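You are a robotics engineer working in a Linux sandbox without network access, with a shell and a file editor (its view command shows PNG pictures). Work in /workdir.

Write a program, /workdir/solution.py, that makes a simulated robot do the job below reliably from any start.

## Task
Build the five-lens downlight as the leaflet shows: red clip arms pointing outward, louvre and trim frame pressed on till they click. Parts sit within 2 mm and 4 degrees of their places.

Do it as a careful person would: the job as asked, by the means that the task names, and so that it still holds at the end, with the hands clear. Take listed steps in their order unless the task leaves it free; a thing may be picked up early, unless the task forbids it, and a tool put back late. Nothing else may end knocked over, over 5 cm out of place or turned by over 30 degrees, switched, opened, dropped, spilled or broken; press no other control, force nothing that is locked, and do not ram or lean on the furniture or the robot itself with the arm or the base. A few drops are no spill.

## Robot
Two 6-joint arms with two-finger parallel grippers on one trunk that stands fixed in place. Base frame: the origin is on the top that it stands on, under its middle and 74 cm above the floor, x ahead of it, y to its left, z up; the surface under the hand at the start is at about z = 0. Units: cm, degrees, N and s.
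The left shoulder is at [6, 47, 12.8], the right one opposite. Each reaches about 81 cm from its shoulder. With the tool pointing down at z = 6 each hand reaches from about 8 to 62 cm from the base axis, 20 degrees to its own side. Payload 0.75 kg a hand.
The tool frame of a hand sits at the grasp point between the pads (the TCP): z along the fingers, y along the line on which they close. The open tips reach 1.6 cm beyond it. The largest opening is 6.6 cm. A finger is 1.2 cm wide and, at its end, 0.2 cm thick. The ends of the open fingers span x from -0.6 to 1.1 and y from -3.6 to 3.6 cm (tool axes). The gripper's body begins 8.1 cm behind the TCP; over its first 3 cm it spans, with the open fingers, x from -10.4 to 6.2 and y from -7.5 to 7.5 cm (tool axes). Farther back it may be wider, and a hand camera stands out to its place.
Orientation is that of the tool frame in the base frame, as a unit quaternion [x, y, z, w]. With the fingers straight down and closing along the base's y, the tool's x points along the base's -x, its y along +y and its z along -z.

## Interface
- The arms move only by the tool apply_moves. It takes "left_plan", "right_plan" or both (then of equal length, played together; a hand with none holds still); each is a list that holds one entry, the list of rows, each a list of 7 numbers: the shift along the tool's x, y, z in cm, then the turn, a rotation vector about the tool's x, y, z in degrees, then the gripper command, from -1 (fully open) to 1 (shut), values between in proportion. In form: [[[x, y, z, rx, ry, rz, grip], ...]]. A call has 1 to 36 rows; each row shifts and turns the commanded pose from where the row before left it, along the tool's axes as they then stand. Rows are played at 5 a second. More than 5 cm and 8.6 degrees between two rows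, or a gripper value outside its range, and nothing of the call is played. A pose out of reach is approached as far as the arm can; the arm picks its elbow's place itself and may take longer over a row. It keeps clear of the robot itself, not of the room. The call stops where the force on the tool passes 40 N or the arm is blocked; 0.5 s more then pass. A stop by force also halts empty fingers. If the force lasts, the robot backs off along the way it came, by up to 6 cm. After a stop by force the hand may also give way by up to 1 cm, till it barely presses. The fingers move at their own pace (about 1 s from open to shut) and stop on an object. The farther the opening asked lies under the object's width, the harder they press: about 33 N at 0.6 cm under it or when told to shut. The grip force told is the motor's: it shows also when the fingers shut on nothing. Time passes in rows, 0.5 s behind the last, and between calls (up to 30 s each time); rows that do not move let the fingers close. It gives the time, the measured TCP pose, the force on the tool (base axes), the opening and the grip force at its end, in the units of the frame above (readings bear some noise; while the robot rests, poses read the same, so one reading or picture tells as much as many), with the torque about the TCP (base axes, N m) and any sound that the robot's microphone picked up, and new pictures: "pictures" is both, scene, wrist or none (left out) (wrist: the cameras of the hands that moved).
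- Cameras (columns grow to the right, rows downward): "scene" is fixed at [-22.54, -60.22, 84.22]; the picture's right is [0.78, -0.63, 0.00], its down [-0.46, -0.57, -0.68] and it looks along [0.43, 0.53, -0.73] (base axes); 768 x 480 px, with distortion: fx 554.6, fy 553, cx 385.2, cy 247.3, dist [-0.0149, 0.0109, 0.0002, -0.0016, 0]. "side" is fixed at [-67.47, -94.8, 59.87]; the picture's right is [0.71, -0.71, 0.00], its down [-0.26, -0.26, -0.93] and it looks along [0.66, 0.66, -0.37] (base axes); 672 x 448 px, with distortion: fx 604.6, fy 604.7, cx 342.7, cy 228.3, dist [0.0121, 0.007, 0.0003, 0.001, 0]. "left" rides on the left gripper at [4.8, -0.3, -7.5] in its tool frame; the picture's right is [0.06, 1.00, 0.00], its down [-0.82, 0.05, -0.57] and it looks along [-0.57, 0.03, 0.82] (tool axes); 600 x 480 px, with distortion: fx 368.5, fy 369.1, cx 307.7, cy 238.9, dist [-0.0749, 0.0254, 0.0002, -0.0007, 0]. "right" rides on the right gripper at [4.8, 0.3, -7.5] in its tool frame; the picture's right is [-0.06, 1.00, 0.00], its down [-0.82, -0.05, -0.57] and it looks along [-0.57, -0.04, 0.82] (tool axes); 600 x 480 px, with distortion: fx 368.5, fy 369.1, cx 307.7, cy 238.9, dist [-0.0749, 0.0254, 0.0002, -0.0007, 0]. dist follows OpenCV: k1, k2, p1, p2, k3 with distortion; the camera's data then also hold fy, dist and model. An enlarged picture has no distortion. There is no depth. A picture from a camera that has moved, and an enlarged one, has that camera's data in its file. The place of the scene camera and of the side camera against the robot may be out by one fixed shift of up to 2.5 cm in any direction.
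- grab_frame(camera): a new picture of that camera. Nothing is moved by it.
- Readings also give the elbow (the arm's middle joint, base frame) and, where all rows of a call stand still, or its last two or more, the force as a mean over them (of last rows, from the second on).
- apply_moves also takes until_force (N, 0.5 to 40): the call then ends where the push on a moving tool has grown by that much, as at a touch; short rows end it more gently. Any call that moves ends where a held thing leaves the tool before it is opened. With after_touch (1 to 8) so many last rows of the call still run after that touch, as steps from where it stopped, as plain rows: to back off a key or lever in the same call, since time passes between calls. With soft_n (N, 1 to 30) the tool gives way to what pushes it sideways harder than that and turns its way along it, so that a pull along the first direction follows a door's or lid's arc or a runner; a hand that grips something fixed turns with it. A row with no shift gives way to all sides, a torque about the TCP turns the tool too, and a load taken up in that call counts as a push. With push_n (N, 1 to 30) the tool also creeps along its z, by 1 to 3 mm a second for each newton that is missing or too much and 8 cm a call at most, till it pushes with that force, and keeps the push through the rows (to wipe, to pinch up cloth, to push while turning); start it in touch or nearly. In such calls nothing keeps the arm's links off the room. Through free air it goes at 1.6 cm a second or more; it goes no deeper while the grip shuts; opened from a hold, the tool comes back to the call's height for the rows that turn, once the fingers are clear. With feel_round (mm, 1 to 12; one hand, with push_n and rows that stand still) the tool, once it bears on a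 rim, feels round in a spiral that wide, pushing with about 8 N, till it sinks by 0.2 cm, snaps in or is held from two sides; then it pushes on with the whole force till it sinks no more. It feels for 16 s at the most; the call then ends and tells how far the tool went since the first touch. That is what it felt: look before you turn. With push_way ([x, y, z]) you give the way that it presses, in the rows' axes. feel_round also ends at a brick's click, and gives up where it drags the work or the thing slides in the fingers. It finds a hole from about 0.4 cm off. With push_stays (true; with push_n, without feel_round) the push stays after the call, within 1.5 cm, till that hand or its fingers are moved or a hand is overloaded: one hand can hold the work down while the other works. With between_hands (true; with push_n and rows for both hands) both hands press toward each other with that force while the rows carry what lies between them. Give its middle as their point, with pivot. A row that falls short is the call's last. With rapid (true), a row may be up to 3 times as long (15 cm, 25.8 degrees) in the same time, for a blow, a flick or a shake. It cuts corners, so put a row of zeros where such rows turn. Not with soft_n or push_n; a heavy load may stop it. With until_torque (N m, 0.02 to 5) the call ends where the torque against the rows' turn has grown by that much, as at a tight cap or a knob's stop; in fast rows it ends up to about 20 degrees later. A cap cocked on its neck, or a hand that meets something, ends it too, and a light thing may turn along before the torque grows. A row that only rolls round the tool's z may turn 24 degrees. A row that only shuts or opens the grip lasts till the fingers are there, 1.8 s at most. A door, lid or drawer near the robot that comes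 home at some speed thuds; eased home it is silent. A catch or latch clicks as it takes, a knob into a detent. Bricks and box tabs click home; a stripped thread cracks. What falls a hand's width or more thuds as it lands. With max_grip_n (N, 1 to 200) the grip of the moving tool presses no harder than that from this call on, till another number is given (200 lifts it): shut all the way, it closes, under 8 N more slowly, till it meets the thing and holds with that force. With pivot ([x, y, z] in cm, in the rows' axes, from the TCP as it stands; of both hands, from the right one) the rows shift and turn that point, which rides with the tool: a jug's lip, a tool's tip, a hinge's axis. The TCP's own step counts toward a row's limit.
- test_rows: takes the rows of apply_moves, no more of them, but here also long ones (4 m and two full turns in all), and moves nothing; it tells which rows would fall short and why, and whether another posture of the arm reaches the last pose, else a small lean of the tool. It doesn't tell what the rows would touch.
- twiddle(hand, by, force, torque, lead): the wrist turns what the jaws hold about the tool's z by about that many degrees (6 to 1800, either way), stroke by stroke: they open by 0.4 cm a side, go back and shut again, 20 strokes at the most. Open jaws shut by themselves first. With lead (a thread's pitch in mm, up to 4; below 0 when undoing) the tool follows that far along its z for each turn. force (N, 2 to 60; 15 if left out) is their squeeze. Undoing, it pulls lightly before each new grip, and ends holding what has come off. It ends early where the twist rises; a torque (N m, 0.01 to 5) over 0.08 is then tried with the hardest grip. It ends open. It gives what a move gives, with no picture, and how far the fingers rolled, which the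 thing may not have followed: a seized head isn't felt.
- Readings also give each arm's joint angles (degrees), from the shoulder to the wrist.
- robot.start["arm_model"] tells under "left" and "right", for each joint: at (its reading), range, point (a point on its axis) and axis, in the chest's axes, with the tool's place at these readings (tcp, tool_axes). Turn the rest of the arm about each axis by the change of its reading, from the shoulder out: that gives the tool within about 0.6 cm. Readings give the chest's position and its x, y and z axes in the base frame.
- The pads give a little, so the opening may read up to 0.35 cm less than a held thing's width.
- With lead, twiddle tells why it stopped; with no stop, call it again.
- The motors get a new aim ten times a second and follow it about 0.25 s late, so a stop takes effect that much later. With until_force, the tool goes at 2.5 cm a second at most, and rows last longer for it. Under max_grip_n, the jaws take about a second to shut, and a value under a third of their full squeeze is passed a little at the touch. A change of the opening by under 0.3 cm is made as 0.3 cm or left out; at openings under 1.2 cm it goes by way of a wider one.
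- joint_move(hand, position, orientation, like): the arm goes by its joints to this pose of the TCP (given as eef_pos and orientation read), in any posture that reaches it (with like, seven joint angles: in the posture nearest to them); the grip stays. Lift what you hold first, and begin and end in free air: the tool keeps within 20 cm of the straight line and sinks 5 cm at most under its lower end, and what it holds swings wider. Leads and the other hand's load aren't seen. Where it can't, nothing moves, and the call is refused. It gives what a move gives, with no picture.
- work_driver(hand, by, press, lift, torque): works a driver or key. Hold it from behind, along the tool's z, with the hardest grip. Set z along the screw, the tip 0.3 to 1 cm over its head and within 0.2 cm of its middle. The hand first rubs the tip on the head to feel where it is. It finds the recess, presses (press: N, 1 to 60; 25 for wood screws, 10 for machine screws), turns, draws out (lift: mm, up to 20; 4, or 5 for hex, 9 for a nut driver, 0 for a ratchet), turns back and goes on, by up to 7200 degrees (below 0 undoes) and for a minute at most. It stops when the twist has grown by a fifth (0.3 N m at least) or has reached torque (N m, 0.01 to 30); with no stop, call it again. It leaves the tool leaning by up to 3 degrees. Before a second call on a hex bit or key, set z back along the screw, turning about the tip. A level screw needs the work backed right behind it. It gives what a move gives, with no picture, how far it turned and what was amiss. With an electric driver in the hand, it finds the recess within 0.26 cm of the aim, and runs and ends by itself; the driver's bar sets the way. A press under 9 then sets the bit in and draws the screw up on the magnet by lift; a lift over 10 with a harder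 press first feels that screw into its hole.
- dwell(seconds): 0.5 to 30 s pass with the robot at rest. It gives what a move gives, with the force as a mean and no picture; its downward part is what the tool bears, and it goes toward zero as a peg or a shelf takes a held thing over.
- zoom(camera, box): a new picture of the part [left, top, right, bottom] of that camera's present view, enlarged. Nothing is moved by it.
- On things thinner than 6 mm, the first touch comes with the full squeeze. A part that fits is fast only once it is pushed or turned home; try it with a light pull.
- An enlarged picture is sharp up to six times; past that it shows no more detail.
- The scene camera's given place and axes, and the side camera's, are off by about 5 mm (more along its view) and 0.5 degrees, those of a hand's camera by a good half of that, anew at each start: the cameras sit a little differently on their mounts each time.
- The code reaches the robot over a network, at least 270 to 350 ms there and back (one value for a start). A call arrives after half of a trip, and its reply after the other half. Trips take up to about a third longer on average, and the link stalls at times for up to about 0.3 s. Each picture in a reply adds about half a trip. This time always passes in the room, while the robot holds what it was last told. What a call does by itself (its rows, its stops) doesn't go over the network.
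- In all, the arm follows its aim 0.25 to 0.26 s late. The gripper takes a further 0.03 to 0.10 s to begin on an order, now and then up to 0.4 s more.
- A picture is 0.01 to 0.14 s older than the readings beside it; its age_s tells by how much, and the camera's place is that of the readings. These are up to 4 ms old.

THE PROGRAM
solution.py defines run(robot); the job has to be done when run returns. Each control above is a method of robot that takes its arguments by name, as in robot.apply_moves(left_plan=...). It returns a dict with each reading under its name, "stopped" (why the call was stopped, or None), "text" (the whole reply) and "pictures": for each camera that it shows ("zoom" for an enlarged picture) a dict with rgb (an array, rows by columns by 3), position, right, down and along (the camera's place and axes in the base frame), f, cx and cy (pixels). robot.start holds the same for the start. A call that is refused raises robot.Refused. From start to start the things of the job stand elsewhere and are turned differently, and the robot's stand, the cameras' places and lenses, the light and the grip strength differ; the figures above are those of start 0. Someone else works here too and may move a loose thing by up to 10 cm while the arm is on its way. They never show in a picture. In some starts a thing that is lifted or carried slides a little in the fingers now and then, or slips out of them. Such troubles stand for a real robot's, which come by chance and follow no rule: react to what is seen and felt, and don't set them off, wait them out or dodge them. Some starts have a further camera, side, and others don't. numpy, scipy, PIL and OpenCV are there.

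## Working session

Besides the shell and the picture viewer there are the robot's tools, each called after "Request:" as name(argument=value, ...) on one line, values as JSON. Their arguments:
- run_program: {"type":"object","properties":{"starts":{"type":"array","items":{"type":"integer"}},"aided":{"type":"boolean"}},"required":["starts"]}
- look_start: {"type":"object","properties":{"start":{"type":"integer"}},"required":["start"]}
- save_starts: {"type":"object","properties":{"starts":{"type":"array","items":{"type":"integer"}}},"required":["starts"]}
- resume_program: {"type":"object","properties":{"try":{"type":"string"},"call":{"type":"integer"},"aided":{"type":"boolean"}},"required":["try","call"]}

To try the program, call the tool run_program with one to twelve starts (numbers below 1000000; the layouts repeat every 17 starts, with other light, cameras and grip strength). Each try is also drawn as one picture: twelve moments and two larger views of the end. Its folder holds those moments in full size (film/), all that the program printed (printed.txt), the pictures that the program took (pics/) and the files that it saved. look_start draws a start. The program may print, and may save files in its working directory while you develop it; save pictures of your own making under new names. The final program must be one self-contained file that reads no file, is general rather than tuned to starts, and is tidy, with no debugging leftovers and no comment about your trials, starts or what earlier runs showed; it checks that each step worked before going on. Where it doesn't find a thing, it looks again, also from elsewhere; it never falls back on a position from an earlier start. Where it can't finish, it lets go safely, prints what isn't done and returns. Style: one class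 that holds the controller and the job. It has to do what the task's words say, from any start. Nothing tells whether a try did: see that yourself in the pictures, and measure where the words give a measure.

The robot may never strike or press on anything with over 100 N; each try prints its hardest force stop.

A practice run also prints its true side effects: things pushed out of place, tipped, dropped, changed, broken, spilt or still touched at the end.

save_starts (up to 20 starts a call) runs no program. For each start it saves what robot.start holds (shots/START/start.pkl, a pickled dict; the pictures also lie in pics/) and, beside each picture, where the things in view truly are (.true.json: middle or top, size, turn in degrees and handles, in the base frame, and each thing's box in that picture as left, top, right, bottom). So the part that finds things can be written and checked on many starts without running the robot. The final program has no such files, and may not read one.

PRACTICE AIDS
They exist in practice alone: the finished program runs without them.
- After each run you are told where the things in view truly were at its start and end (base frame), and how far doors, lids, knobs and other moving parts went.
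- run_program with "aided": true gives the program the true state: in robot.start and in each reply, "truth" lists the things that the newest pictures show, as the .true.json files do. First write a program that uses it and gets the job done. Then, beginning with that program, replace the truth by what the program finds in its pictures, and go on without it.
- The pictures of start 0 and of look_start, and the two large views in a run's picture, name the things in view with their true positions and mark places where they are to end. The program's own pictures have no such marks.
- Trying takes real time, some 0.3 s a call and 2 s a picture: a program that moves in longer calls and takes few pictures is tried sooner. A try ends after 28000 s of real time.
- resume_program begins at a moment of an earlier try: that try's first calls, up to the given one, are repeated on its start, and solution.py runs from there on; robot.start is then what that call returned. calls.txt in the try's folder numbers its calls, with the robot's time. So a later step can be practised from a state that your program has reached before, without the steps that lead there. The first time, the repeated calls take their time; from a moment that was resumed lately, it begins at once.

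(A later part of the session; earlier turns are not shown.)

```bash
cd /workdir && cat dev/src/h_job.py
```

```text
    # ---- handling parts

    def choose_grasp(self, hand, thing, extra):
        """The best grasp, given an extra cost for each.  The thing's pose is turned to suit it."""
        poses = thing.pose @ symmetries(thing.kind)
        choices = grasps(thing.kind)[0]
        swing = np.abs(posture(hand, poses[:, None] @ choices) - self.joints(hand)).max(-1)
        cost = self.pick_costs(hand, thing) + extra + np.nan_to_num(swing) / 60
        if cost.min() == np.inf:
            raise Setback(f"the {thing.kind} cannot be gripped as planned")
        row, column = np.unravel_index(cost.argmin(), cost.shape)
        thing.pose = poses[row]
        return choices[column]

    def balk(self, hand, pose, penalty):
        """Make poses like this one less attractive from now on."""
        self.balked.append((hand, posture(hand, pose), penalty))

    def approach(self, hand, thing, extra):
        """Bring the open hand above a thing, look at it, and return the grasp for it."""
        self.make_way_for(hand)
        self.opening[hand] = min(WIDTH[thing.kind] + PLAY, FULL_GAP)
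        thing.seen_by = None
        for _ in range(8):
            grasp = self.choose_grasp(hand, thing, extra)
            line = thing.pose @ grasp @ np.array([shift(z=z) for z in np.linspace(APPROACH, -0.6, 6)])
            if thing.seen_by and norm(between(self.pose(hand), line[0]) / [1, 1, 1, 5, 5, 5]) < 3.5:
                postures = posture(hand, line)
                if np.isfinite(postures).all() and self.passable(hand, postures):
                    return grasp
                self.balk(hand, thing.pose @ grasp, 60)
            elif self.travel(hand, line[0]):
                if thing not in self.take_stock(hand):
                    self.lose(thing)
                    view = self.view(hand, self.state["pictures"][hand])
                    self.note(thing.kind, self.track(view, thing, 30), thing)
                thing.seen_by = hand
            else:
                self.balk(hand, thing.pose @ grasp, 30)
        raise Setback(f"there is no way to the {thing.kind}")

    def pick(self, hand, thing, extra=0.0):
        """Pick a thing up, steering the fingers round it by the hand's camera."""
        kind, grasp = thing.kind, self.approach(hand, thing, extra)
        self.log("grasp", seen_from(np.eye(4), grasp))
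        self.balk(hand, thing.pose @ grasp, 8)  # taken back once the grasp holds
        for height in (3.0, 0.7):
            self.reach(hand, thing.pose @ grasp @ shift(z=height), 0.12)
            self.note(kind, self.track(self.look(hand), thing), thing)
        self.settle(hand, thing.pose @ grasp @ shift(z=0.35), 0.06, 4)
        if self.lower(hand, thing.pose @ grasp) > 0.45:
            raise Setback(f"the fingers are blocked beside the {kind}")
        self.set_opening(hand, WIDTH[kind] - 1.0)
        thing.in_hand, self.held[hand] = inv(self.pose(hand)) @ thing.pose, thing
        excess = self.gap(hand) - WIDTH[kind] + 0.1
        if excess < 0.2:
            thing.in_hand = squared(kind, thing.in_hand)
        if not -0.4 < excess < 0.4 + 2 * abs(grasp[2, 1]):
            self.let_go(hand)
            raise Setback(f"the fingers missed the {kind}")
        self.glide(hand, shift(z=5) @ self.pose(hand), 1.0)
        self.check_hold(hand, self.grab(hand))
        self.balked.pop()
        self.last_seen = []

    def lose(self, thing):
        """Strike a thing off the list, and remember where to look for it first."""
        self.last_seen = [thing.pose[:2, 3]]
        thing.seen_by = None
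        if thing in self.things:
            self.things.remove(thing)

    def let_go(self, hand):
        """Open the fingers a little and lift them clear."""
        part, self.held[hand] = self.held[hand], None
        self.note(part.kind, self.pose(hand) @ part.in_hand, part)
        self.set_opening(hand, max(WIDTH[part.kind], self.gap(hand)) + 0.9)
        self.glide(hand, shift(z=2.5) @ self.pose(hand), 0.6, rest=0)
        self.glide(hand, shift(z=4.5) @ self.pose(hand))

    def lower(self, hand, goal, slack=0.0):
        """Step down to goal, keeping within slack of the line, or until something bears the
        hand.  Returns the height that is left."""
        owed, free_aim = 0.0, self.aim[hand]
        while owed < 0.6:
            error = between(self.pose(hand), goal)
            height = -error[2]
            if height < 0.06 + slack / 2:
                return height
            error[2] = -min(height + 0.03, 0.3)
            error[[0, 1, 3, 4]] -= np.clip(error[[0, 1, 3, 4]], -np.repeat([slack, 0.4], 2), np.repeat([slack, 0.4], 2))
            if not self.nudge(hand, error * np.r_[[owed < 0.2] * 2, 1, [owed < 0.2] * 3]):
                raise Setback("the arm was stopped")
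            sunk = height - (self.pose(hand) - goal)[2, 3]
            owed = max(owed - error[2] - 1.3 * sunk, 0.0)
            if sunk > 0.08:
                free_aim = self.aim[hand]
        self.play(hand, [free_aim])
        return (self.pose(hand) - goal)[2, 3]

    def press(self, hand, most, sink):
        """Push straight down, harder and harder up to most newtons, until it clicks or the hand
        has sunk by sink."""
        start, nominal, top = self.aim[hand], self.joints(hand), self.pose(hand)
        give = -np.degrees(np.degrees(jacobian(hand, nominal)[2]) / 100 / STIFFNESS)  # per newton
        trim, clicks = np.zeros(6), self.clicks
        for force in range(4, most + 1, 2):
            if not self.play(hand, [start + give * force + trim]):
                return
            self.log("press", force, between(top, self.pose(hand)), self.state[f"{hand}_wrist_force"])
            if self.clicks > clicks or (top - self.pose(hand))[2, 3] > sink:
                break
            drift = ((self.pose(hand) - top) @ inv(WRIST_TO_PINCH))[:2, 3]
            trim += posture(hand, shift(*-drift) @ top) - nominal
        self.play(hand, np.linspace(self.aim[hand], start, 4)[1:])

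    def press_home(self, part):
        """Press with both fingertips on the rim of a part that lies on its seat."""
        top = symmetries(part.kind) @ shift(z=shape_of(part.kind).high[2])
        touches = (top[:, None] @ turn(Y, [0, 6, -6, 12, -12])).reshape(-1, 4, 4)
        costs = np.array([self.pose_costs(hand, part.pose @ touches, self.assembly()) for hand in HANDS])
        row, column = np.unravel_index(costs.argmin(), costs.shape)
        hand, touch, clicks = HANDS[row], touches[column], self.clicks
        self.see_body(hand)
        self.opening[hand] = PRESSED[part.kind]
        if not self.travel(hand, part.pose @ touch @ shift(z=6)):
            raise Setback(f"there is no way to the {part.kind}")
        for height in (3.0, 0.6):
            self.note("body", self.track(self.look(hand), self.body, 21))
            self.reach(hand, part.pose @ touch @ shift(z=height), 0.1)
        self.lower(hand, shift(z=-0.5) @ part.pose @ touch)
        self.press(hand, 36, 0.5)
        self.glide(hand, shift(z=5) @ self.pose(hand), 1.0)
        part.fast = self.clicks > clicks
        self.inspect(hand, [part])
        if not part.fast:
            raise Setback(f"the {part.kind} did not click")

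    def set_down(self, hand, pose):
        """Stand the held part on the table at pose."""
        part = self.held[hand]
        if not self.travel(hand, shift(z=7) @ pose @ inv(part.in_hand)):
            self.balk(hand, pose @ inv(part.in_hand), 30)
            raise Setback(f"there is no way to set the {part.kind} down")
        self.take_stock(hand)
        self.check_hold(hand, self.state["pictures"][hand])
        under = self.known("kit") * int(on_stands(part.kind, pose))
        if self.clearance(placed_balls(pose, part_balls(part.kind)), under, floor=-9) < 0.3:
            raise Setback("something is in the way")
        goal = pose @ inv(part.in_hand)
        self.reach(hand, shift(z=1.2) @ goal, 0.3)
        self.lower(hand, shift(z=-1.5) @ goal)
        self.let_go(hand)
        part.seen_by = None

    def over_seat(self, hand, seat, aside=0.0, height=0.0):
        """The hand's pose when its part is that far beside and above a seat."""
        return self.body.pose @ seat @ shift(0, aside, height) @ inv(self.held[hand].in_hand)

    def line_up(self, hand, seat):
        """Find the body exactly, and bring the held part over a seat.  The part hides its seat,
        so the body is seen from both sides, which also cancels errors in the hand's heading."""
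        aside = sidestep(self.held[hand].kind)
        if not self.travel(hand, self.over_seat(hand, seat, aside, HOVER + 3.5)):
            self.balk(hand, self.over_seat(hand, seat, height=HOVER), 30)
            raise Setback("there is no way to the body")
        fits = []
        for y in (None, aside, -aside):
            if y:
                self.reach(hand, self.over_seat(hand, seat, y, HOVER), 0.3)
            picture = self.grab(hand)
            self.check_hold(hand, picture)
            self.body.seen_by = None
            fits.append(self.track(self.view(hand, picture), self.body, spread=(1.0, 2.0)))
            self.note("body", fits[-1]).seen_by = hand
        self.log("two sides", seen_from(fits[1], fits[2]))
        self.note("body", moved(fits[1], between(fits[1], fits[2]) / 2))
        self.reach(hand, self.over_seat(hand, seat, height=HOVER), 0.2)

    def place(self, hand, seat):
        """Put the held part into a seat, given in the body's frame, and let go of it."""
        part, kind, clicks = self.held[hand], self.held[hand].kind, self.clicks
        self.line_up(hand, seat)
        for _ in range(3):
            self.reach(hand, self.over_seat(hand, seat, height=ENTRY[kind] + 0.5), 0.05, 0.8)
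            if not self.check_hold(hand, self.grab(hand)):
                break
        self.log("entry", between(self.pose(hand), self.over_seat(hand, seat)))
        if kind == "lens":  # it is let go before the fingertips touch the carrier and jolt the others
            tips = carry(seat @ inv(part.in_hand), finger_corners(0, 1, 0, 0))[:, 2].min()
            self.lower(hand, self.over_seat(hand, seat, height=max(CARRIER_TOP + 0.1 - tips, 0.1)), 0.12)
        else:
            self.lower(hand, self.over_seat(hand, seat, height=-0.15))
        self.check_hold(hand, self.grab(hand))
        error = seen_from(self.body.pose @ seat, self.pose(hand) @ part.in_hand)
        self.log("lowered", error)
        if error[2] + 0.12 * abs(error[4]) * (kind not in SMALL) > ENTRY[kind] - 0.15:
            self.glide(hand, shift(z=4) @ self.pose(hand), 0.8)
            raise Setback(f"the {kind} did not go in")
        if kind in PRESSED and self.clicks == clicks:
            self.press(hand, 28, 0.25)
        self.let_go(hand)
        part.fast = kind in PRESSED and self.clicks > clicks
        self.set_seat(part, seat)

    # ---- checking

    def set_seat(self, part, seat):
        """Record that a part is in a seat, or with None, that it is not."""
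        part.seat = seat
        self.product = assembled([thing for thing in self.things if thing.seat is not None])
        self.note("body", self.body.pose)

    def side_view(self, hand, steep=20, anew=False):
        """A view of the body from the side; with anew, from somewhere else than last time."""
        target = standing(*self.body.pose[:2, 3], heading_of(self.body.pose), 3.0)
        if not self.face(hand, target, 20, steep, across=True, anew=anew):
            raise Setback("there is no way to look at the body")
        return self.look(hand)

    def see_body(self, hand):
        """Find the body with a hand's camera."""
        for _ in range(3):
            if not self.search(["body"], self.last_seen):
                break
            body, view = self.body, self.side_view(hand)
            try:
                self.note("body", self.track(view, body, 15 if body.seen_by == hand else 45))
                body.seen_by = hand
                return
            except Setback:
                if body not in self.take_stock(hand):
                    self.lose(body)
        raise Setback("the body cannot be seen")

    def judge(self, view, part):
        """How much a view speaks for a part being in its seat (above 0) or against it, and
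        the pose that the part has otherwise, if it is seen at all."""
        shape = shape_of(part.kind)
        rest = assembled([thing for thing in self.things if thing.seat is not None and thing is not part])
        others = [(rest, self.body.pose)]
        found = fit(view, shape, part.pose, others, spread=(0.1, 0.5) if part.kind == "lens" else (0.3, 3.0))
        limits = np.array([0.25, 0.25, 0.45 if part.kind in PRESSED else 0.3, 5, 6, 5])
        error = np.abs(seen_from(part.pose, found.pose) / limits).max()
        if found.share < 0.4:
            return 0.0, None
        score = min(found.support - 0.48, 0.3 * (1 - error))
        self.log("judge", part.kind, round(found.support, 2), round(found.share, 2), seen_from(part.pose, found.pose))
        if part.kind == "lens":
            wedged = locate(view, shape, part.pose @ WEDGED, 3, others, keep=4, reaches=(3, 2, 2), spread=(0.1, 4))
            self.log("   wedged", round(wedged.support, 2))
            score = min(score, found.support - wedged.support + 0.03)
            found = wedged
        return score, found.pose if found.support > 0.48 else None

    def inspect(self, hand, parts, doubt=0.0):
        """Check that parts sit in their seats, if need be from two sides, and unseat those that don't."""
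        body, scores, poses = self.body, dict.fromkeys(parts, -doubt), {}
        steep = 50 if any(part.kind == "lens" for part in parts) else 20
        for anew in (False, True):
            view, rest = self.side_view(hand, steep, anew), [
                thing for thing in self.things if thing.seat is not None and thing not in parts]
            guesses = variants(view, body.pose, (-2, 0, 2), (-0.03, 0, 0.03))
            seen = locate(view, self.product, guesses, 15 if body.seen_by == hand else 45)
            if seen.support < 0.55:
                seen = max(seen, locate(view, assembled(rest), guesses, 45), key=lambda found: found.support)
            self.log("inspect", round(seen.support, 2))
            if seen.support < 0.38:
                self.see_body(hand)
                continue
            self.note("body", seen.pose).seen_by = hand
            for part in parts:
                score, poses[part] = self.judge(view, part)
                scores[part] += score + part.fast
            parts = [part for part in parts if scores[part] < 0.08 * (not anew)]
            if not parts:
                return
        for part in parts:
            self.set_seat(part, None)
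            if poses.get(part) is None:
                self.lose(part)
            else:
                part.pose = poses[part]
        raise Setback(f"the {parts[0].kind} does not sit right")

    # ---- the job

    def free_seats(self, kind):
        taken = [thing.seat[:3, 3] for thing in self.things if thing.kind == kind and thing.seat is not None]
        return [seat for seat in SEATS[kind] if all(norm(seat[:3, 3] - place) > 1 for place in taken)]

    def to_do(self):
        return [kind for kind in SEATS for _ in self.free_seats(kind)]

    def set_up_body(self):
        """Leave the body where the arms can work on it, or clear such a place and carry it there.
        Returns whether it was moved."""
        body = self.body
        for _ in range(6):
            if body not in self.held.values():
                self.put_away()
            if not self.search(["body"], self.last_seen):
                raise Setback("the body was not found")
            site, blockers = self.choose_site()
            self.log("site", None if site is None else (site[:2, 3], heading_of(site)), [b.kind for b in blockers])
            self.site = body.pose if site is None else site
            if site is None:
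                return False
            if not blockers:
                break
            self.pick(min(HANDS, key=lambda hand: self.pick_costs(hand, blockers[0]).min()), blockers[0])
        else:
            raise Setback("the place for the body could not be cleared")
        if not self.holder():
            extra = {hand: self.moving_costs(hand, site) for hand in HANDS}
            hand = min(HANDS, key=lambda hand: (self.pick_costs(hand, body) + extra[hand]).min())
            self.pick(hand, body, extra[hand])
        hand, sites = self.holder(), site @ symmetries("body")
        self.set_down(hand, sites[self.pose_costs(hand, sites @ inv(body.in_hand), self.assembly()).argmin()])
        self.see_body(hand)
        return True

    def find(self, kind):
        """Make sure that a loose part of this kind is known, unless it has fallen into its seat."""
        if not self.known(kind) and self.last_seen and self.body in self.things:
            strays = [Thing(kind, self.body.pose @ seat) for seat in self.free_seats(kind)]
            for stray, seat in zip(strays, self.free_seats(kind)):
                self.things.append(stray)
                self.set_seat(stray, seat)
            places = self.last_seen
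            with suppress(Setback):
                self.inspect(self.body.seen_by or "left", strays, doubt=0.1)
            self.last_seen = places
        if self.free_seats(kind) and not self.search([kind, "body"], self.last_seen):
            raise Setback(f"no {kind} was found")

    def fetch(self, kind):
        """Pick up a part of this kind, if possible with a grasp that lets it be fitted, or else
        move the body first."""
        body, options = self.body, []
        fitting = {hand: np.min([self.direct_costs(hand, kind, body.pose @ seat)
                                 for seat in self.free_seats(kind)], 0) for hand in HANDS}
        for hand, thing in product(HANDS, self.known(kind)):
            extra = np.minimum(fitting[hand], 40)
            options.append(((self.pick_costs(hand, thing) + extra).min() - (body.seen_by == hand), hand, thing, extra))
        cost, hand, thing, extra = min(options, key=lambda option: option[0])
        awkward = min(costs.min() for costs in fitting.values()) > HOPELESS or kind == "board" and cost > 39
        if awkward and self.persist(self.set_up_body):
            return
        self.log("fetch", kind, hand, round(cost, 1), thing.pose[:3, 3])
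        if cost == np.inf:
            places = [thing.pose[:2, 3] for thing in self.known(kind)]
            self.search([kind] * (len(places) + 1), places)
            raise Setback(f"the {kind} is out of reach")
        if cost < 39 and body.seen_by != hand:
            self.see_body(hand)
        self.pick(hand, thing, extra)

    def add(self, kind):
        """Fit one part of this kind, by way of the table if it needs a new grasp."""
        for _ in range(5):
            if not self.holder():
                self.find(kind)
                if not self.free_seats(kind):
                    return
                self.fetch(kind)
            if not self.holder():
                continue
            hand, body = self.holder(), self.body
            part, seats = self.held[hand], self.free_seats(kind)
            grasp = inv(part.in_hand)
            self.log("in hand", seen_from(np.eye(4), grasp), self.gap(hand))
            if suits(kind, grasp, spare=1.0) and body.seen_by != hand and min(
                    self.place_costs(hand, kind, body.pose @ seat, grasp[None]).min() for seat in seats) < HOPELESS:
                self.see_body(hand)
            cost = np.array([self.place_costs(hand, kind, body.pose @ seat, grasp[None])[:, 0] for seat in seats])
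            if suits(kind, grasp, spare=1.0) and cost.min() < HOPELESS:
                cost += np.abs(symmetries(kind, True)[:, 0, 1]) * 3
                number, variant = np.unravel_index(cost.argmin(), cost.shape)
                self.place(hand, seats[number] @ symmetries(kind, True)[variant])
                last = kind in SMALL and not self.free_seats(kind)
                self.inspect(hand, [thing for thing in self.assembly() if thing is part or last and thing.kind in SMALL])
                return
            self.set_down(hand, self.choose_rest(hand, seats))
        raise Setback(f"no grasp of the {kind} lets it be fitted")

    def next_step(self):
        """Do what comes next in the leaflet's order, given what is done."""
        part = self.holder() and self.held[self.holder()]
        loose = [thing for thing in self.assembly() if thing.kind in PRESSED and not thing.fast]
        if part is self.body:
            self.set_up_body()
        elif part and part.kind != self.undone()[0]:
            self.put_away()
        elif loose:
            self.press_home(loose[0])
        else:
            self.add(self.to_do()[0])

    def undone(self):
        return [thing.kind for thing in self.assembly() if thing.kind in PRESSED and not thing.fast] + self.to_do()

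    def recover(self):
        """After a setback, lift the hands clear and forget what they no longer hold."""
        for hand in HANDS:
            part = self.held[hand]
            if part and self.gap(hand) < WIDTH[part.kind] - 0.6:
                self.held[hand] = None
                self.lose(part)
                self.last_seen = [self.pose(hand)[:2, 3]]
            if self.pose(hand)[2, 3] < 9:
                self.glide(hand, shift(z=10 - self.pose(hand)[2, 3]) @ self.pose(hand), 1.0)

    def persist(self, step, *arguments, tries=7):
        """Carry out a step, and try it again after a setback."""
        for attempt in range(tries):
            try:
                return step(*arguments)
            except Setback as setback:
                print(f"Setback: {setback}.")
                self.recover()
                if attempt == tries - 1:
                    raise

    def put_away(self):
        """Set down whatever is still held, gently, wherever there is room."""
        hand = self.holder()
        if hand:
            self.set_down(hand, self.choose_rest(hand, []))

    def build(self):
        """Do the whole job, and say what is left undone if that proves impossible."""
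        with suppress(Setback):
            self.persist(self.survey)
            self.persist(self.search, ["body"] + self.to_do())
            self.persist(self.set_up_body)
            for _ in range(30):
                if self.undone():
                    self.persist(self.next_step)
        with suppress(Setback):
            self.persist(self.put_away, tries=3)
        for hand in HANDS:
            self.park(hand)
        print("Not done: " + ", ".join(self.undone()) if self.undone() else "The downlight is built.")

    def log(self, *words):
        pass


def run(robot):
    Downlight(robot).build()
```

```bash
cd /workdir && cat dev/lib.py dev/x_dev.py dev/mk.sh dev/sub.py dev/t_place.py; ls runs | tail -30
```

```text
import glob,pickle,json,sys,time
exec(compile(''.join(open(_f).read() for _f in sorted(glob.glob('/workdir/dev/src/*.py'))),'/workdir/solution.py','exec'))
sys.path.insert(0,'/workdir/dev')
from mont import mont
np.set_printoptions(precision=2,suppress=True,linewidth=170)
NAMES={'narrow downlight body':'body','wide led board':'board','lens carrier':'carrier','cone lens':'lens','spring clip':'clip','glare louvre':'louvre','trim frame':'trim','leaflet':'leaflet','kitting board':'kit'}
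def truth(s,cams=('scene','side','left','right')):
    seen={}
    for c in cams:
        try: L=json.load(open(f'/workdir/shots/{s}/pics/000_{c}.true.json'))
        except FileNotFoundError: continue
        for t in (L if isinstance(L,list) else L['things']):
            if t['name'] in NAMES: seen[(t['name'],tuple(t['centre']))]=dict(t,kind=NAMES[t['name']])
    return list(seen.values())
def start(s): return pickle.load(open(f'/workdir/shots/{s}/start.pkl','rb'))
def draw(view,items,k=1,crop=None,gamma=.7):
    im=cv2.resize((255*(view.rgb.clip(0,255)/255)**gamma*np.where(view.free>0,1,.6)[...,None]).astype(np.uint8),None,fx=k,fy=k,interpolation=cv2.INTER_CUBIC);al=[]
    for n,(sh,pose,*o) in enumerate(items):
        e=outline(view,sh,pose,o[0] if o else ())
        if len(e.points)==0: continue
        px=project(view,carry(pose,e.points));al.append(px)
        for u in px: cv2.circle(im,tuple(int(round(16*v)) for v in(u+.5)*k-.5),10,[(255,0,255),(0,0,255),(255,128,0)][n%3],-1,cv2.LINE_AA,4)
    if crop and al:
        al=np.vstack(al);a=np.maximum((al.min(0)-crop)*k,0).astype(int);b=((al.max(0)+crop)*k).astype(int);im=im[a[1]:b[1],a[0]:b[0]]
    return im
def pinch(D,c):
    P=shift(*D[c+'_eef_pos']);P[:3,:3]=Rotation.from_quat(D[c+'_orientation']).as_matrix();return P@TOOL_TO_PINCH
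def survey(s):
    D,L=pickle.load(open(f'/workdir/runs/015_start{s}/survey.pkl','rb'));T=[dict(t,kind=NAMES[t['name']]) for t in D['truth'] if t['name'] in NAMES]
    V=[]
    for tag,c,p,st in L:
        v=make_view(p,camera_pose(p));v.picture=p
        if c in HANDS: v=masked(v,[carry(pinch(st,c),finger_corners(6.6,g,0,7.2)) for g in SIDES],20)
        v.cam=c;v.tag=tag;v.state=st;V.append(v)
    return T,V
def diag(view,sh,pose,others=(),k=4,crop=10,gamma=.6,size=600):
    e=outline(view,sh,pose,others);px=project(view,carry(pose,e.points));off,st=edge_offsets(view,e,px,2);f=st*np.exp(-off**2)
    a=np.maximum(px.min(0)-crop,0).astype(int);b=(px.max(0)+crop).astype(int);sub=view.rgb[a[1]:b[1],a[0]:b[0]];k=min(size/max(sub.shape[:2]),10)
    im=cv2.resize((255*(sub.clip(0,255)/255)**gamma).astype(np.uint8),None,fx=k,fy=k,interpolation=cv2.INTER_CUBIC)
    for u,g in zip(px,f): cv2.circle(im,tuple(int(round(16*v)) for v in(u-a+.5)*k-.5),18,(255,0,255) if g>.5 else (255,255,0) if g>.1 else (0,80,255),-1,cv2.LINE_AA,4)
    return im
from PIL import Image
def trace(run):
    R=glob.glob(f'/workdir/runs/{run}*')[0];shots,calls=pickle.load(open(R+'/trace.pkl','rb'))
    F=sorted([f for f in glob.glob(R+'/pics/*.png') if f.endswith(('left.png','right.png'))],key=lambda f:int(f.split('/')[-1].split('_')[0]))[-len(shots):]
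    for s,f in zip(shots,F): s['file']=f
    return R,shots,calls
def shot(R,sh,load=False):
    """rebuild a Downlight and its view at a picture"""
    f=sh['file'];p=dict(sh['picture'],rgb=np.array(Image.open(f).convert('RGB')))
    d=Downlight.__new__(Downlight);h=sh['hand'];d.things=[];d.held={k:None for k in HANDS};d.mount={h:sh['mount']};d.pose=lambda _:sh['pose'];d.gap=lambda _:sh['gap'];so=list(shape_of('body').solids)
    for t in sh['things']:
        t=dict(t);hd=t.pop('held');th=Thing(**t);d.things.append(th)
        if hd: d.held[h]=th
        if th.kind=='body': d.body=th
        if th.seat is not None: so+=[(carry(th.seat,c),k) for c,k in shape_of(th.kind).solids]
    d.product=make_shape(so,.15) if len(so)>len(shape_of('body').solids) else shape_of('body')
    return d,d.view(h,p,load),p
def show(run,ns,out='v/a.png',cols=3,scale=1,k=1):
    R,S,_=trace(run);ims=[]
    for sh in S:
        if sh['n'] in ns:
            d,v,p=shot(R,sh,True);h=d.held[sh['hand']]
            it=[(d.shape(t),sh['pose']@t.in_hand if t is h else t.pose) for t in d.things if t.seat is None and t.kind!='leaflet']
            im=draw(v,it,k);cv2.putText(im,str(sh['n']),(5,20),0,.7,(255,255,0),2);ims.append(im)
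    mont(ims,out,cols,scale)
def truths(sh): return [dict(t,kind=NAMES[t['name']]) for t in (sh['truth'] or []) if t['name'] in NAMES]


import time, pickle
np.set_printoptions(precision=2,suppress=True,linewidth=190)
NAMES={'narrow downlight body':'body','wide led board':'board','lens carrier':'carrier','cone lens':'lens','spring clip':'clip','glare louvre':'louvre','trim frame':'trim','leaflet':'leaflet','kitting board':'kit'}
PROF=1
class Spy:
    def __init__(s,robot): s.r=robot;s.n=0;s.start=robot.start;s.Refused=robot.Refused;s.d=None;s.calls=[]
    def __getattr__(s,k):
        def f(**kw):
            s.n+=1;o=getattr(s.r,k)(**kw);t=o.get('text','')
            s.calls.append((s.n,k,{a:b for a,b in o.items() if a!='pictures'},{h:s.d.aim[h].copy() for h in HANDS}))
            if k=='apply_moves' and (o['stopped'] or any(w in t.lower() for w in('sound','click','thud','out of reach','heard'))):
                s.d.log('REPLY',o['stopped'],[l[:150] for l in t.split('\n') if any(w in l.lower() for w in('sound','click','thud','reach','heard','stop'))])
            return o
        return f
def run(robot):
    spy=Spy(robot);d=Downlight(spy);spy.d=d;F=open('log.txt','w')
    def log(*w): print('%d %.0fs'%(spy.n,d.state.get('time_s',0)),*w,file=F,flush=True)
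    d.log=log
    rec=d.recover
    def recover():
        import sys
        log('SETBACK',sys.exc_info()[1]);rec()
    d.recover=recover
    add=d.add
    def add2(kind):
        pickle.dump({k:v for k,v in vars(d).items() if k in('offsets','doubt','aim','aim_known','slack','opening','mount','last_seen','balked','site')}|{'things':[dict(vars(t),held=[h for h in HANDS if d.held[h] is t]) for t in d.things]},open('ck_%d.pkl'%spy.n,'wb'));log('== add',kind);return add(kind)
    d.add=add2
    grab=d.grab;shots=[]
    def grab2(hand):
        p=grab(hand);shots.append(dict(n=spy.n,hand=hand,pose=d.pose(hand),gap=d.gap(hand),mount=d.mount.get(hand),things=[dict(vars(t),held=t is d.held[hand]) for t in d.things],picture={k:v for k,v in p.items() if k!='rgb'},truth=d.state.get('truth')));return p
    d.grab=grab2
    if CK:
        import base64
        c=pickle.loads(base64.b64decode(CK));T=c.pop('things');c.pop('held',0);c.pop('product',0);vars(d).update(c);so=list(d.product.solids)
        for t in T:
            hs=t.pop('held',[]);t=Thing(**t);d.things.append(t)
            for h in hs: d.held[h]=t
            if t.kind=='body': d.body=t
            if t.seat is not None:
                t.seat=min((s@y for s in SEATS[t.kind] for y in symmetries(t.kind,True)),key=lambda s:norm(s-t.seat));so+=[(carry(t.seat,a),k) for a,k in shape_of(t.kind).solids]
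        d.product=make_shape(so,.15);d.survey=lambda:None;sub_=d.set_up_body
        def first(): d.set_up_body=sub_
        d.set_up_body=first
    if 'HOOK' in globals(): HOOK(d)
    import cProfile;pr=cProfile.Profile(time.process_time) if 0 else cProfile.Profile()
    try: pr.runcall(d.build) if PROF else d.build()
    finally:
        PROF and pr.dump_stats('prof.bin')
        log('cpu %.0f'%time.process_time());pickle.dump((shots,spy.calls),open('trace.pkl','wb'))
cd /workdir; cat dev/src/*.py dev/${1:-x_dev}.py > solution.py
if [ -n "$2" ]; then echo "CK='$(base64 -w0 $2)'" >> solution.py; else echo "CK=None" >> solution.py; fi
python3 -c "import solution"
def sub(f,*pairs):
    p='/workdir/dev/src/'+f;s=open(p).read()
    for a,b in zip(pairs[::2],pairs[1::2]):
        assert s.count(a)==1,(f,a,s.count(a));s=s.replace(a,b)
    open(p,'w').write(s)
exec(open('dev/lib.py').read())
import re
Z0={'lens':3.1,'board':2.0,'carrier':2.7,'louvre':4.1,'trim':5.1,'clip':2.0}
for run in sys.argv[2:]:
    R,S,C=trace(run);L=open(R+'/log.txt').read().split('\n');kind=None;O={n:o for n,k,o,a in C}
    for l in L:
        if '== add' in l: kind=l.split()[-1]
        if kind not in sys.argv[1].split(','): continue
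        if ' entry ' in l: n0=int(l.split()[0]);e0=np.array(re.findall(r'-?\d+\.\d*',l.split('entry')[1]),float)
        if ' lowered ' in l:
            n1=int(l.split()[0]);e1=np.array(re.findall(r'-?\d+\.\d*',l.split('lowered')[1]),float)
            def rel(n):
                T=[dict(t,kind=NAMES[t['name']]) for t in O[n].get('truth') or [] if t['name'] in NAMES];b=[t for t in T if t['kind']=='body']
                if not b: return None
                B=standing(*b[0]['centre'][:2],b[0]['yaw']);c=[(carry(inv(B),np.array([t['centre']]))[0],t) for t in T if t['kind']==kind];c=[x for x in c if abs(x[0][1])<1.5 and abs(x[0][0])<11]
                if not c: return None
                p,t=max(c,key=lambda x:x[0][2]);p[2]-=Z0[kind]
                if kind=='lens': p[0]-=2.7*round(p[0]/2.7)
                if kind=='clip': p[0]=abs(p[0])-9.45
                return np.r_[p,t['tilt']]
            tr=[rel(n) for n in range(n0,n1+1)];tr=[t for t in tr if t is not None]
            if not tr: continue
            sh=[s for s in S if s['n']==n1][0];ih=[t for t in sh['things'] if t['held']][0]['in_hand']
            print(run[-2:],n1,sh['hand'][0],'entry',tr[0],'zerr %.2f'%(tr[0][2]+e0[2]),'max xy %.2f'%max(norm(t[:2]) for t in tr),'end',tr[-1],'bel',e1[:3],'n',n1-n0,'ih %.2f'%inv(ih)[2,3])
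013_start2
014_start2
015_start24
015_start25
015_start30
015_start31
016_start24
016_start30
016_start31
017_start24
018_start11
019_start11
020_start11
021_start11
022_start11
023_start11
024_start18
024_start22
024_start25
024_start30
025_start18
025_start21
025_start22
025_start30
026_start18
026_start26
026_start27
026_start29
026_start30
026_start31
```

```bash
cd /workdir && python3 dev/t_place.py lens 026_start18 026_start26 026_start27 026_start29 026_start30 2>&1 | tail -40; cat dev/t_lens.py
```

```text
18 242 l entry [-0.06 -0.07  1.7   1.  ] zerr 0.17 max xy 0.37 end [-0.3  -0.22  0.6   2.  ] bel [0.21 0.18 0.33] n 3 ih 0.65
18 287 l entry [-0.28 -0.03  1.9   2.  ] zerr 0.34 max xy 0.42 end [-0.4 -0.1  0.8  2. ] bel [0.14 0.12 0.42] n 4 ih 0.56
18 343 l entry [-0.19  0.04  1.9   3.  ] zerr 0.44 max xy 0.61 end [-0.43 -0.1   0.8  13.  ] bel [-0.02  0.15  0.33] n 8 ih 0.89
18 398 l entry [ 0.15 -0.24  2.3   2.  ] zerr 0.44 max xy 0.45 end [ 0.25 -0.26  2.2  15.  ] bel [-0.03 -0.12  1.69] n 5 ih 1.03
18 447 l entry [ 0.61 -0.04  2.   17.  ] zerr 0.58 max xy 0.61 end [ 0.49 -0.11  2.   17.  ] bel [-0.07 -0.08  1.45] n 5 ih 0.97
18 480 l entry [ 0.27 -0.16  2.2  17.  ] zerr 0.56 max xy 0.50 end [ 0.49 -0.11  2.   18.  ] bel [ 0.41 -0.03  1.73] n 5 ih 1.01
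26 355 l entry [-0.1  -0.08  1.7   4.  ] zerr 0.18 max xy 0.40 end [ 0.09 -0.29  0.5   3.  ] bel [-0.2   0.24  0.36] n 4 ih 0.65
26 414 l entry [-0.2  -0.03  2.    4.  ] zerr 0.51 max xy 0.35 end [-0.11 -0.24  0.7   4.  ] bel [-0.1   0.26  0.39] n 5 ih 0.76
26 463 l entry [-0.01 -0.1   1.7   2.  ] zerr 0.17 max xy 0.40 end [-0.02 -0.4   0.7   2.  ] bel [-0.07  0.35  0.49] n 4 ih 0.66
26 505 l entry [-0.21 -0.05  1.8   2.  ] zerr 0.23 max xy 0.31 end [-0.21 -0.15  0.6   1.  ] bel [-0.02  0.07  0.36] n 4 ih 0.77
26 580 l entry [-0.2   0.09  2.    2.  ] zerr 0.41 max xy 0.44 end [-0.32 -0.3   0.8   1.  ] bel [0.1  0.33 0.36] n 5 ih 0.84
27 262 r entry [0.17 0.15 1.8  2.  ] zerr 0.22 max xy 0.36 end [0.26 0.1  0.5  2.  ] bel [0.16 0.09 0.34] n 5 ih 0.77
27 326 l entry [-0.12 -0.07  1.9   2.  ] zerr 0.43 max xy 0.35 end [-0.17 -0.15  0.8   2.  ] bel [0.17 0.11 0.4 ] n 5 ih 0.81
27 374 l entry [ 0.01 -0.02  1.6   2.  ] zerr 0.03 max xy 0.43 end [ 0.16 -0.34  0.5   3.  ] bel [-0.11  0.27  0.38] n 4 ih 0.63
27 420 l entry [-0.03  0.14  1.8   2.  ] zerr 0.21 max xy 0.28 end [-0.27 -0.07  0.8   2.  ] bel [ 0.18 -0.02  0.54] n 3 ih 0.51
27 472 l entry [-0.06 -0.07  1.8   3.  ] zerr 0.28 max xy 0.30 end [ 0.03 -0.12  0.5   3.  ] bel [-0.13  0.13  0.15] n 3 ih 1.01
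29 334 r entry [-0.1  0.   1.6  1. ] zerr 0.06 max xy 0.42 end [-0.3  0.3  0.5  1. ] bel [ 0.13 -0.12  0.32] n 5 ih 0.66
29 427 l entry [-0.2 -0.1  1.9  1. ] zerr 0.20 max xy 0.28 end [0.2 0.2 0.6 1. ] bel [-0.32 -0.16  0.34] n 5 ih 0.63
29 488 r entry [0.1 0.1 1.8 1. ] zerr 0.35 max xy 0.32 end [-0.1  0.3  0.8  1. ] bel [-0.23  0.21  0.39] n 3 ih 0.70
29 625 r entry [ 0.3 -0.1  2.1  3. ] zerr 0.26 max xy 0.32 end [-0.1  0.2  0.7  2. ] bel [-0.21  0.16  0.4 ] n 5 ih 0.56
29 685 l entry [0. 0. 2. 0.] zerr 0.46 max xy 0.30 end [0.  0.3 0.6 1. ] bel [-0.19 -0.31  0.07] n 5 ih 0.88
30 237 l entry [ 0.28 -0.03  1.9   3.  ] zerr 0.37 max xy 0.56 end [0.23 0.17 0.4  3.  ] bel [0.09 0.16 0.1 ] n 5 ih 1.01
30 296 l entry [0.26 0.12 1.8  2.  ] zerr 0.33 max xy 0.60 end [0.23 0.22 0.5  2.  ] bel [0.07 0.19 0.21] n 5 ih 0.96
30 347 l entry [-0.02  0.1   1.8   2.  ] zerr 0.34 max xy 0.45 end [0.19 0.05 0.4  2.  ] bel [-0.2  -0.12  0.22] n 4 ih 1.01
30 397 l entry [ 0.13 -0.02  1.8   2.  ] zerr 0.35 max xy 0.33 end [0.15 0.29 0.7  2.  ] bel [-0.07 -0.29  0.31] n 4 ih 0.88
30 449 l entry [0.45 0.   1.8  2.  ] zerr 0.26 max xy 0.64 end [0.33 0.08 0.6  2.  ] bel [0.13 0.03 0.45] n 5 ih 0.84
exec(open('dev/lib.py').read())
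O=pickle.load(open('/tmp/lensO.pkl','rb'))
def V(o):
    v=make_view(o['p'],o['cam']);v.free=np.unpackbits(o['free']).reshape(v.free.shape);return v
def run_all(O,S,fg,quiet=True,depths=(-.06,-.03,0,.03,.06)):
    out=[]
    for o in O:
        v=V(o);P=o['P'];typ=o['typ'];others=[(s or shape_of(k),p) for s,k,p in o['nb']]+[(finger_shape(fg(o['gap']),9),o['pose'])]*(typ=='held');fs=[];al=[]
        for g in variants(v,P,depths=depths):
            a,g=align(v,S,g,9,others);fs.append(fit(v,S,g,others,spread=(.6,.3)));al.append(a)
        b=max(fs,key=lambda f:f.support);ds=np.array([norm((f.pose-v.camera)[:3,3]) for f in fs]);db=norm((b.pose-v.camera)[:3,3])
        rival=max([f.support for f,x in zip(fs,ds) if abs(x-db)>.2],default=0)
        rel=(inv(b.pose)@o['pose'])[:3,3];out.append((typ,b.support,b.support-rival,(np.abs(ds-db)<.2).mean(),b.pose[2,3],rel,o['run'],o['n'],o['gap'],b.pose,others))
        if not quiet: print(o['run'],o['n'],o['hand'][0],typ,'%.2f rival %.2f'%(b.support,rival),ds-db,'z %.2f'%b.pose[2,3] if typ=='table' else rel,o['gap'])
    for typ in ('table','held'):
        o=[x for x in out if x[0]==typ]
        if o: print(typ,len(o),'support',np.percentile([x[1] for x in o],[5,25,50]),'margin',np.percentile([x[2] for x in o],[5,25,50]),'conv',np.mean([x[3] for x in o]))
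    z=np.array([x[4] for x in out if x[0]=='table']);z=z[z<1];z=np.where(z>.35,z-.6,z);print("z",np.percentile(np.r_[z,0],[5,25,50,75,95]))
    H=[x for x in out if x[0]=='held'];j=[norm(a[5]-b[5]) for a,b in zip(H,H[1:]) if a[6]==b[6] and b[7]-a[7]<18 and abs(a[8]-b[8])<.03];print('held jumps',np.percentile(j+[0],[50,75,90,97]),len(j))
    return out
```

```bash
cd /workdir && grep -n "SETBACK" runs/026_*/log.txt | head -60; tail -n1 runs/026_*/log.txt
```

```text
runs/026_start18/log.txt:4:45 204s SETBACK the lens is not where it was
runs/026_start18/log.txt:7:49 239s SETBACK the lens is not where it was
runs/026_start18/log.txt:124:352 839s SETBACK the lens does not sit right
runs/026_start18/log.txt:143:399 924s SETBACK the lens did not go in
runs/026_start18/log.txt:149:406 935s SETBACK the lens is not seen in the fingers
runs/026_start18/log.txt:154:410 942s SETBACK the body is not where it was
runs/026_start18/log.txt:170:448 1011s SETBACK the lens did not go in
runs/026_start18/log.txt:176:454 1021s SETBACK the lens is not seen in the fingers
runs/026_start18/log.txt:190:481 1067s SETBACK the lens did not go in
runs/026_start26/log.txt:47:214 511s SETBACK the carrier is not where it was
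runs/026_start26/log.txt:51:224 544s SETBACK the carrier is not where it was
runs/026_start30/log.txt:34:140 380s SETBACK the carrier is not where it was
runs/026_start31/log.txt:1:34 154s SETBACK there is no room to build
runs/026_start31/log.txt:2:34 154s SETBACK there is no room to build
runs/026_start31/log.txt:3:34 154s SETBACK there is no room to build
runs/026_start31/log.txt:4:34 154s SETBACK there is no room to build
runs/026_start31/log.txt:5:34 154s SETBACK there is no room to build
runs/026_start31/log.txt:6:34 154s SETBACK there is no room to build
runs/026_start31/log.txt:7:34 154s SETBACK there is no room to build
==> runs/026_start18/log.txt <==
498 1100s cpu 403

==> runs/026_start26/log.txt <==
964 2163s cpu 769

==> runs/026_start27/log.txt <==
822 1807s cpu 608

==> runs/026_start29/log.txt <==
969 2193s cpu 753

==> runs/026_start30/log.txt <==
787 1730s cpu 600

==> runs/026_start31/log.txt <==
36 188s cpu 254
```

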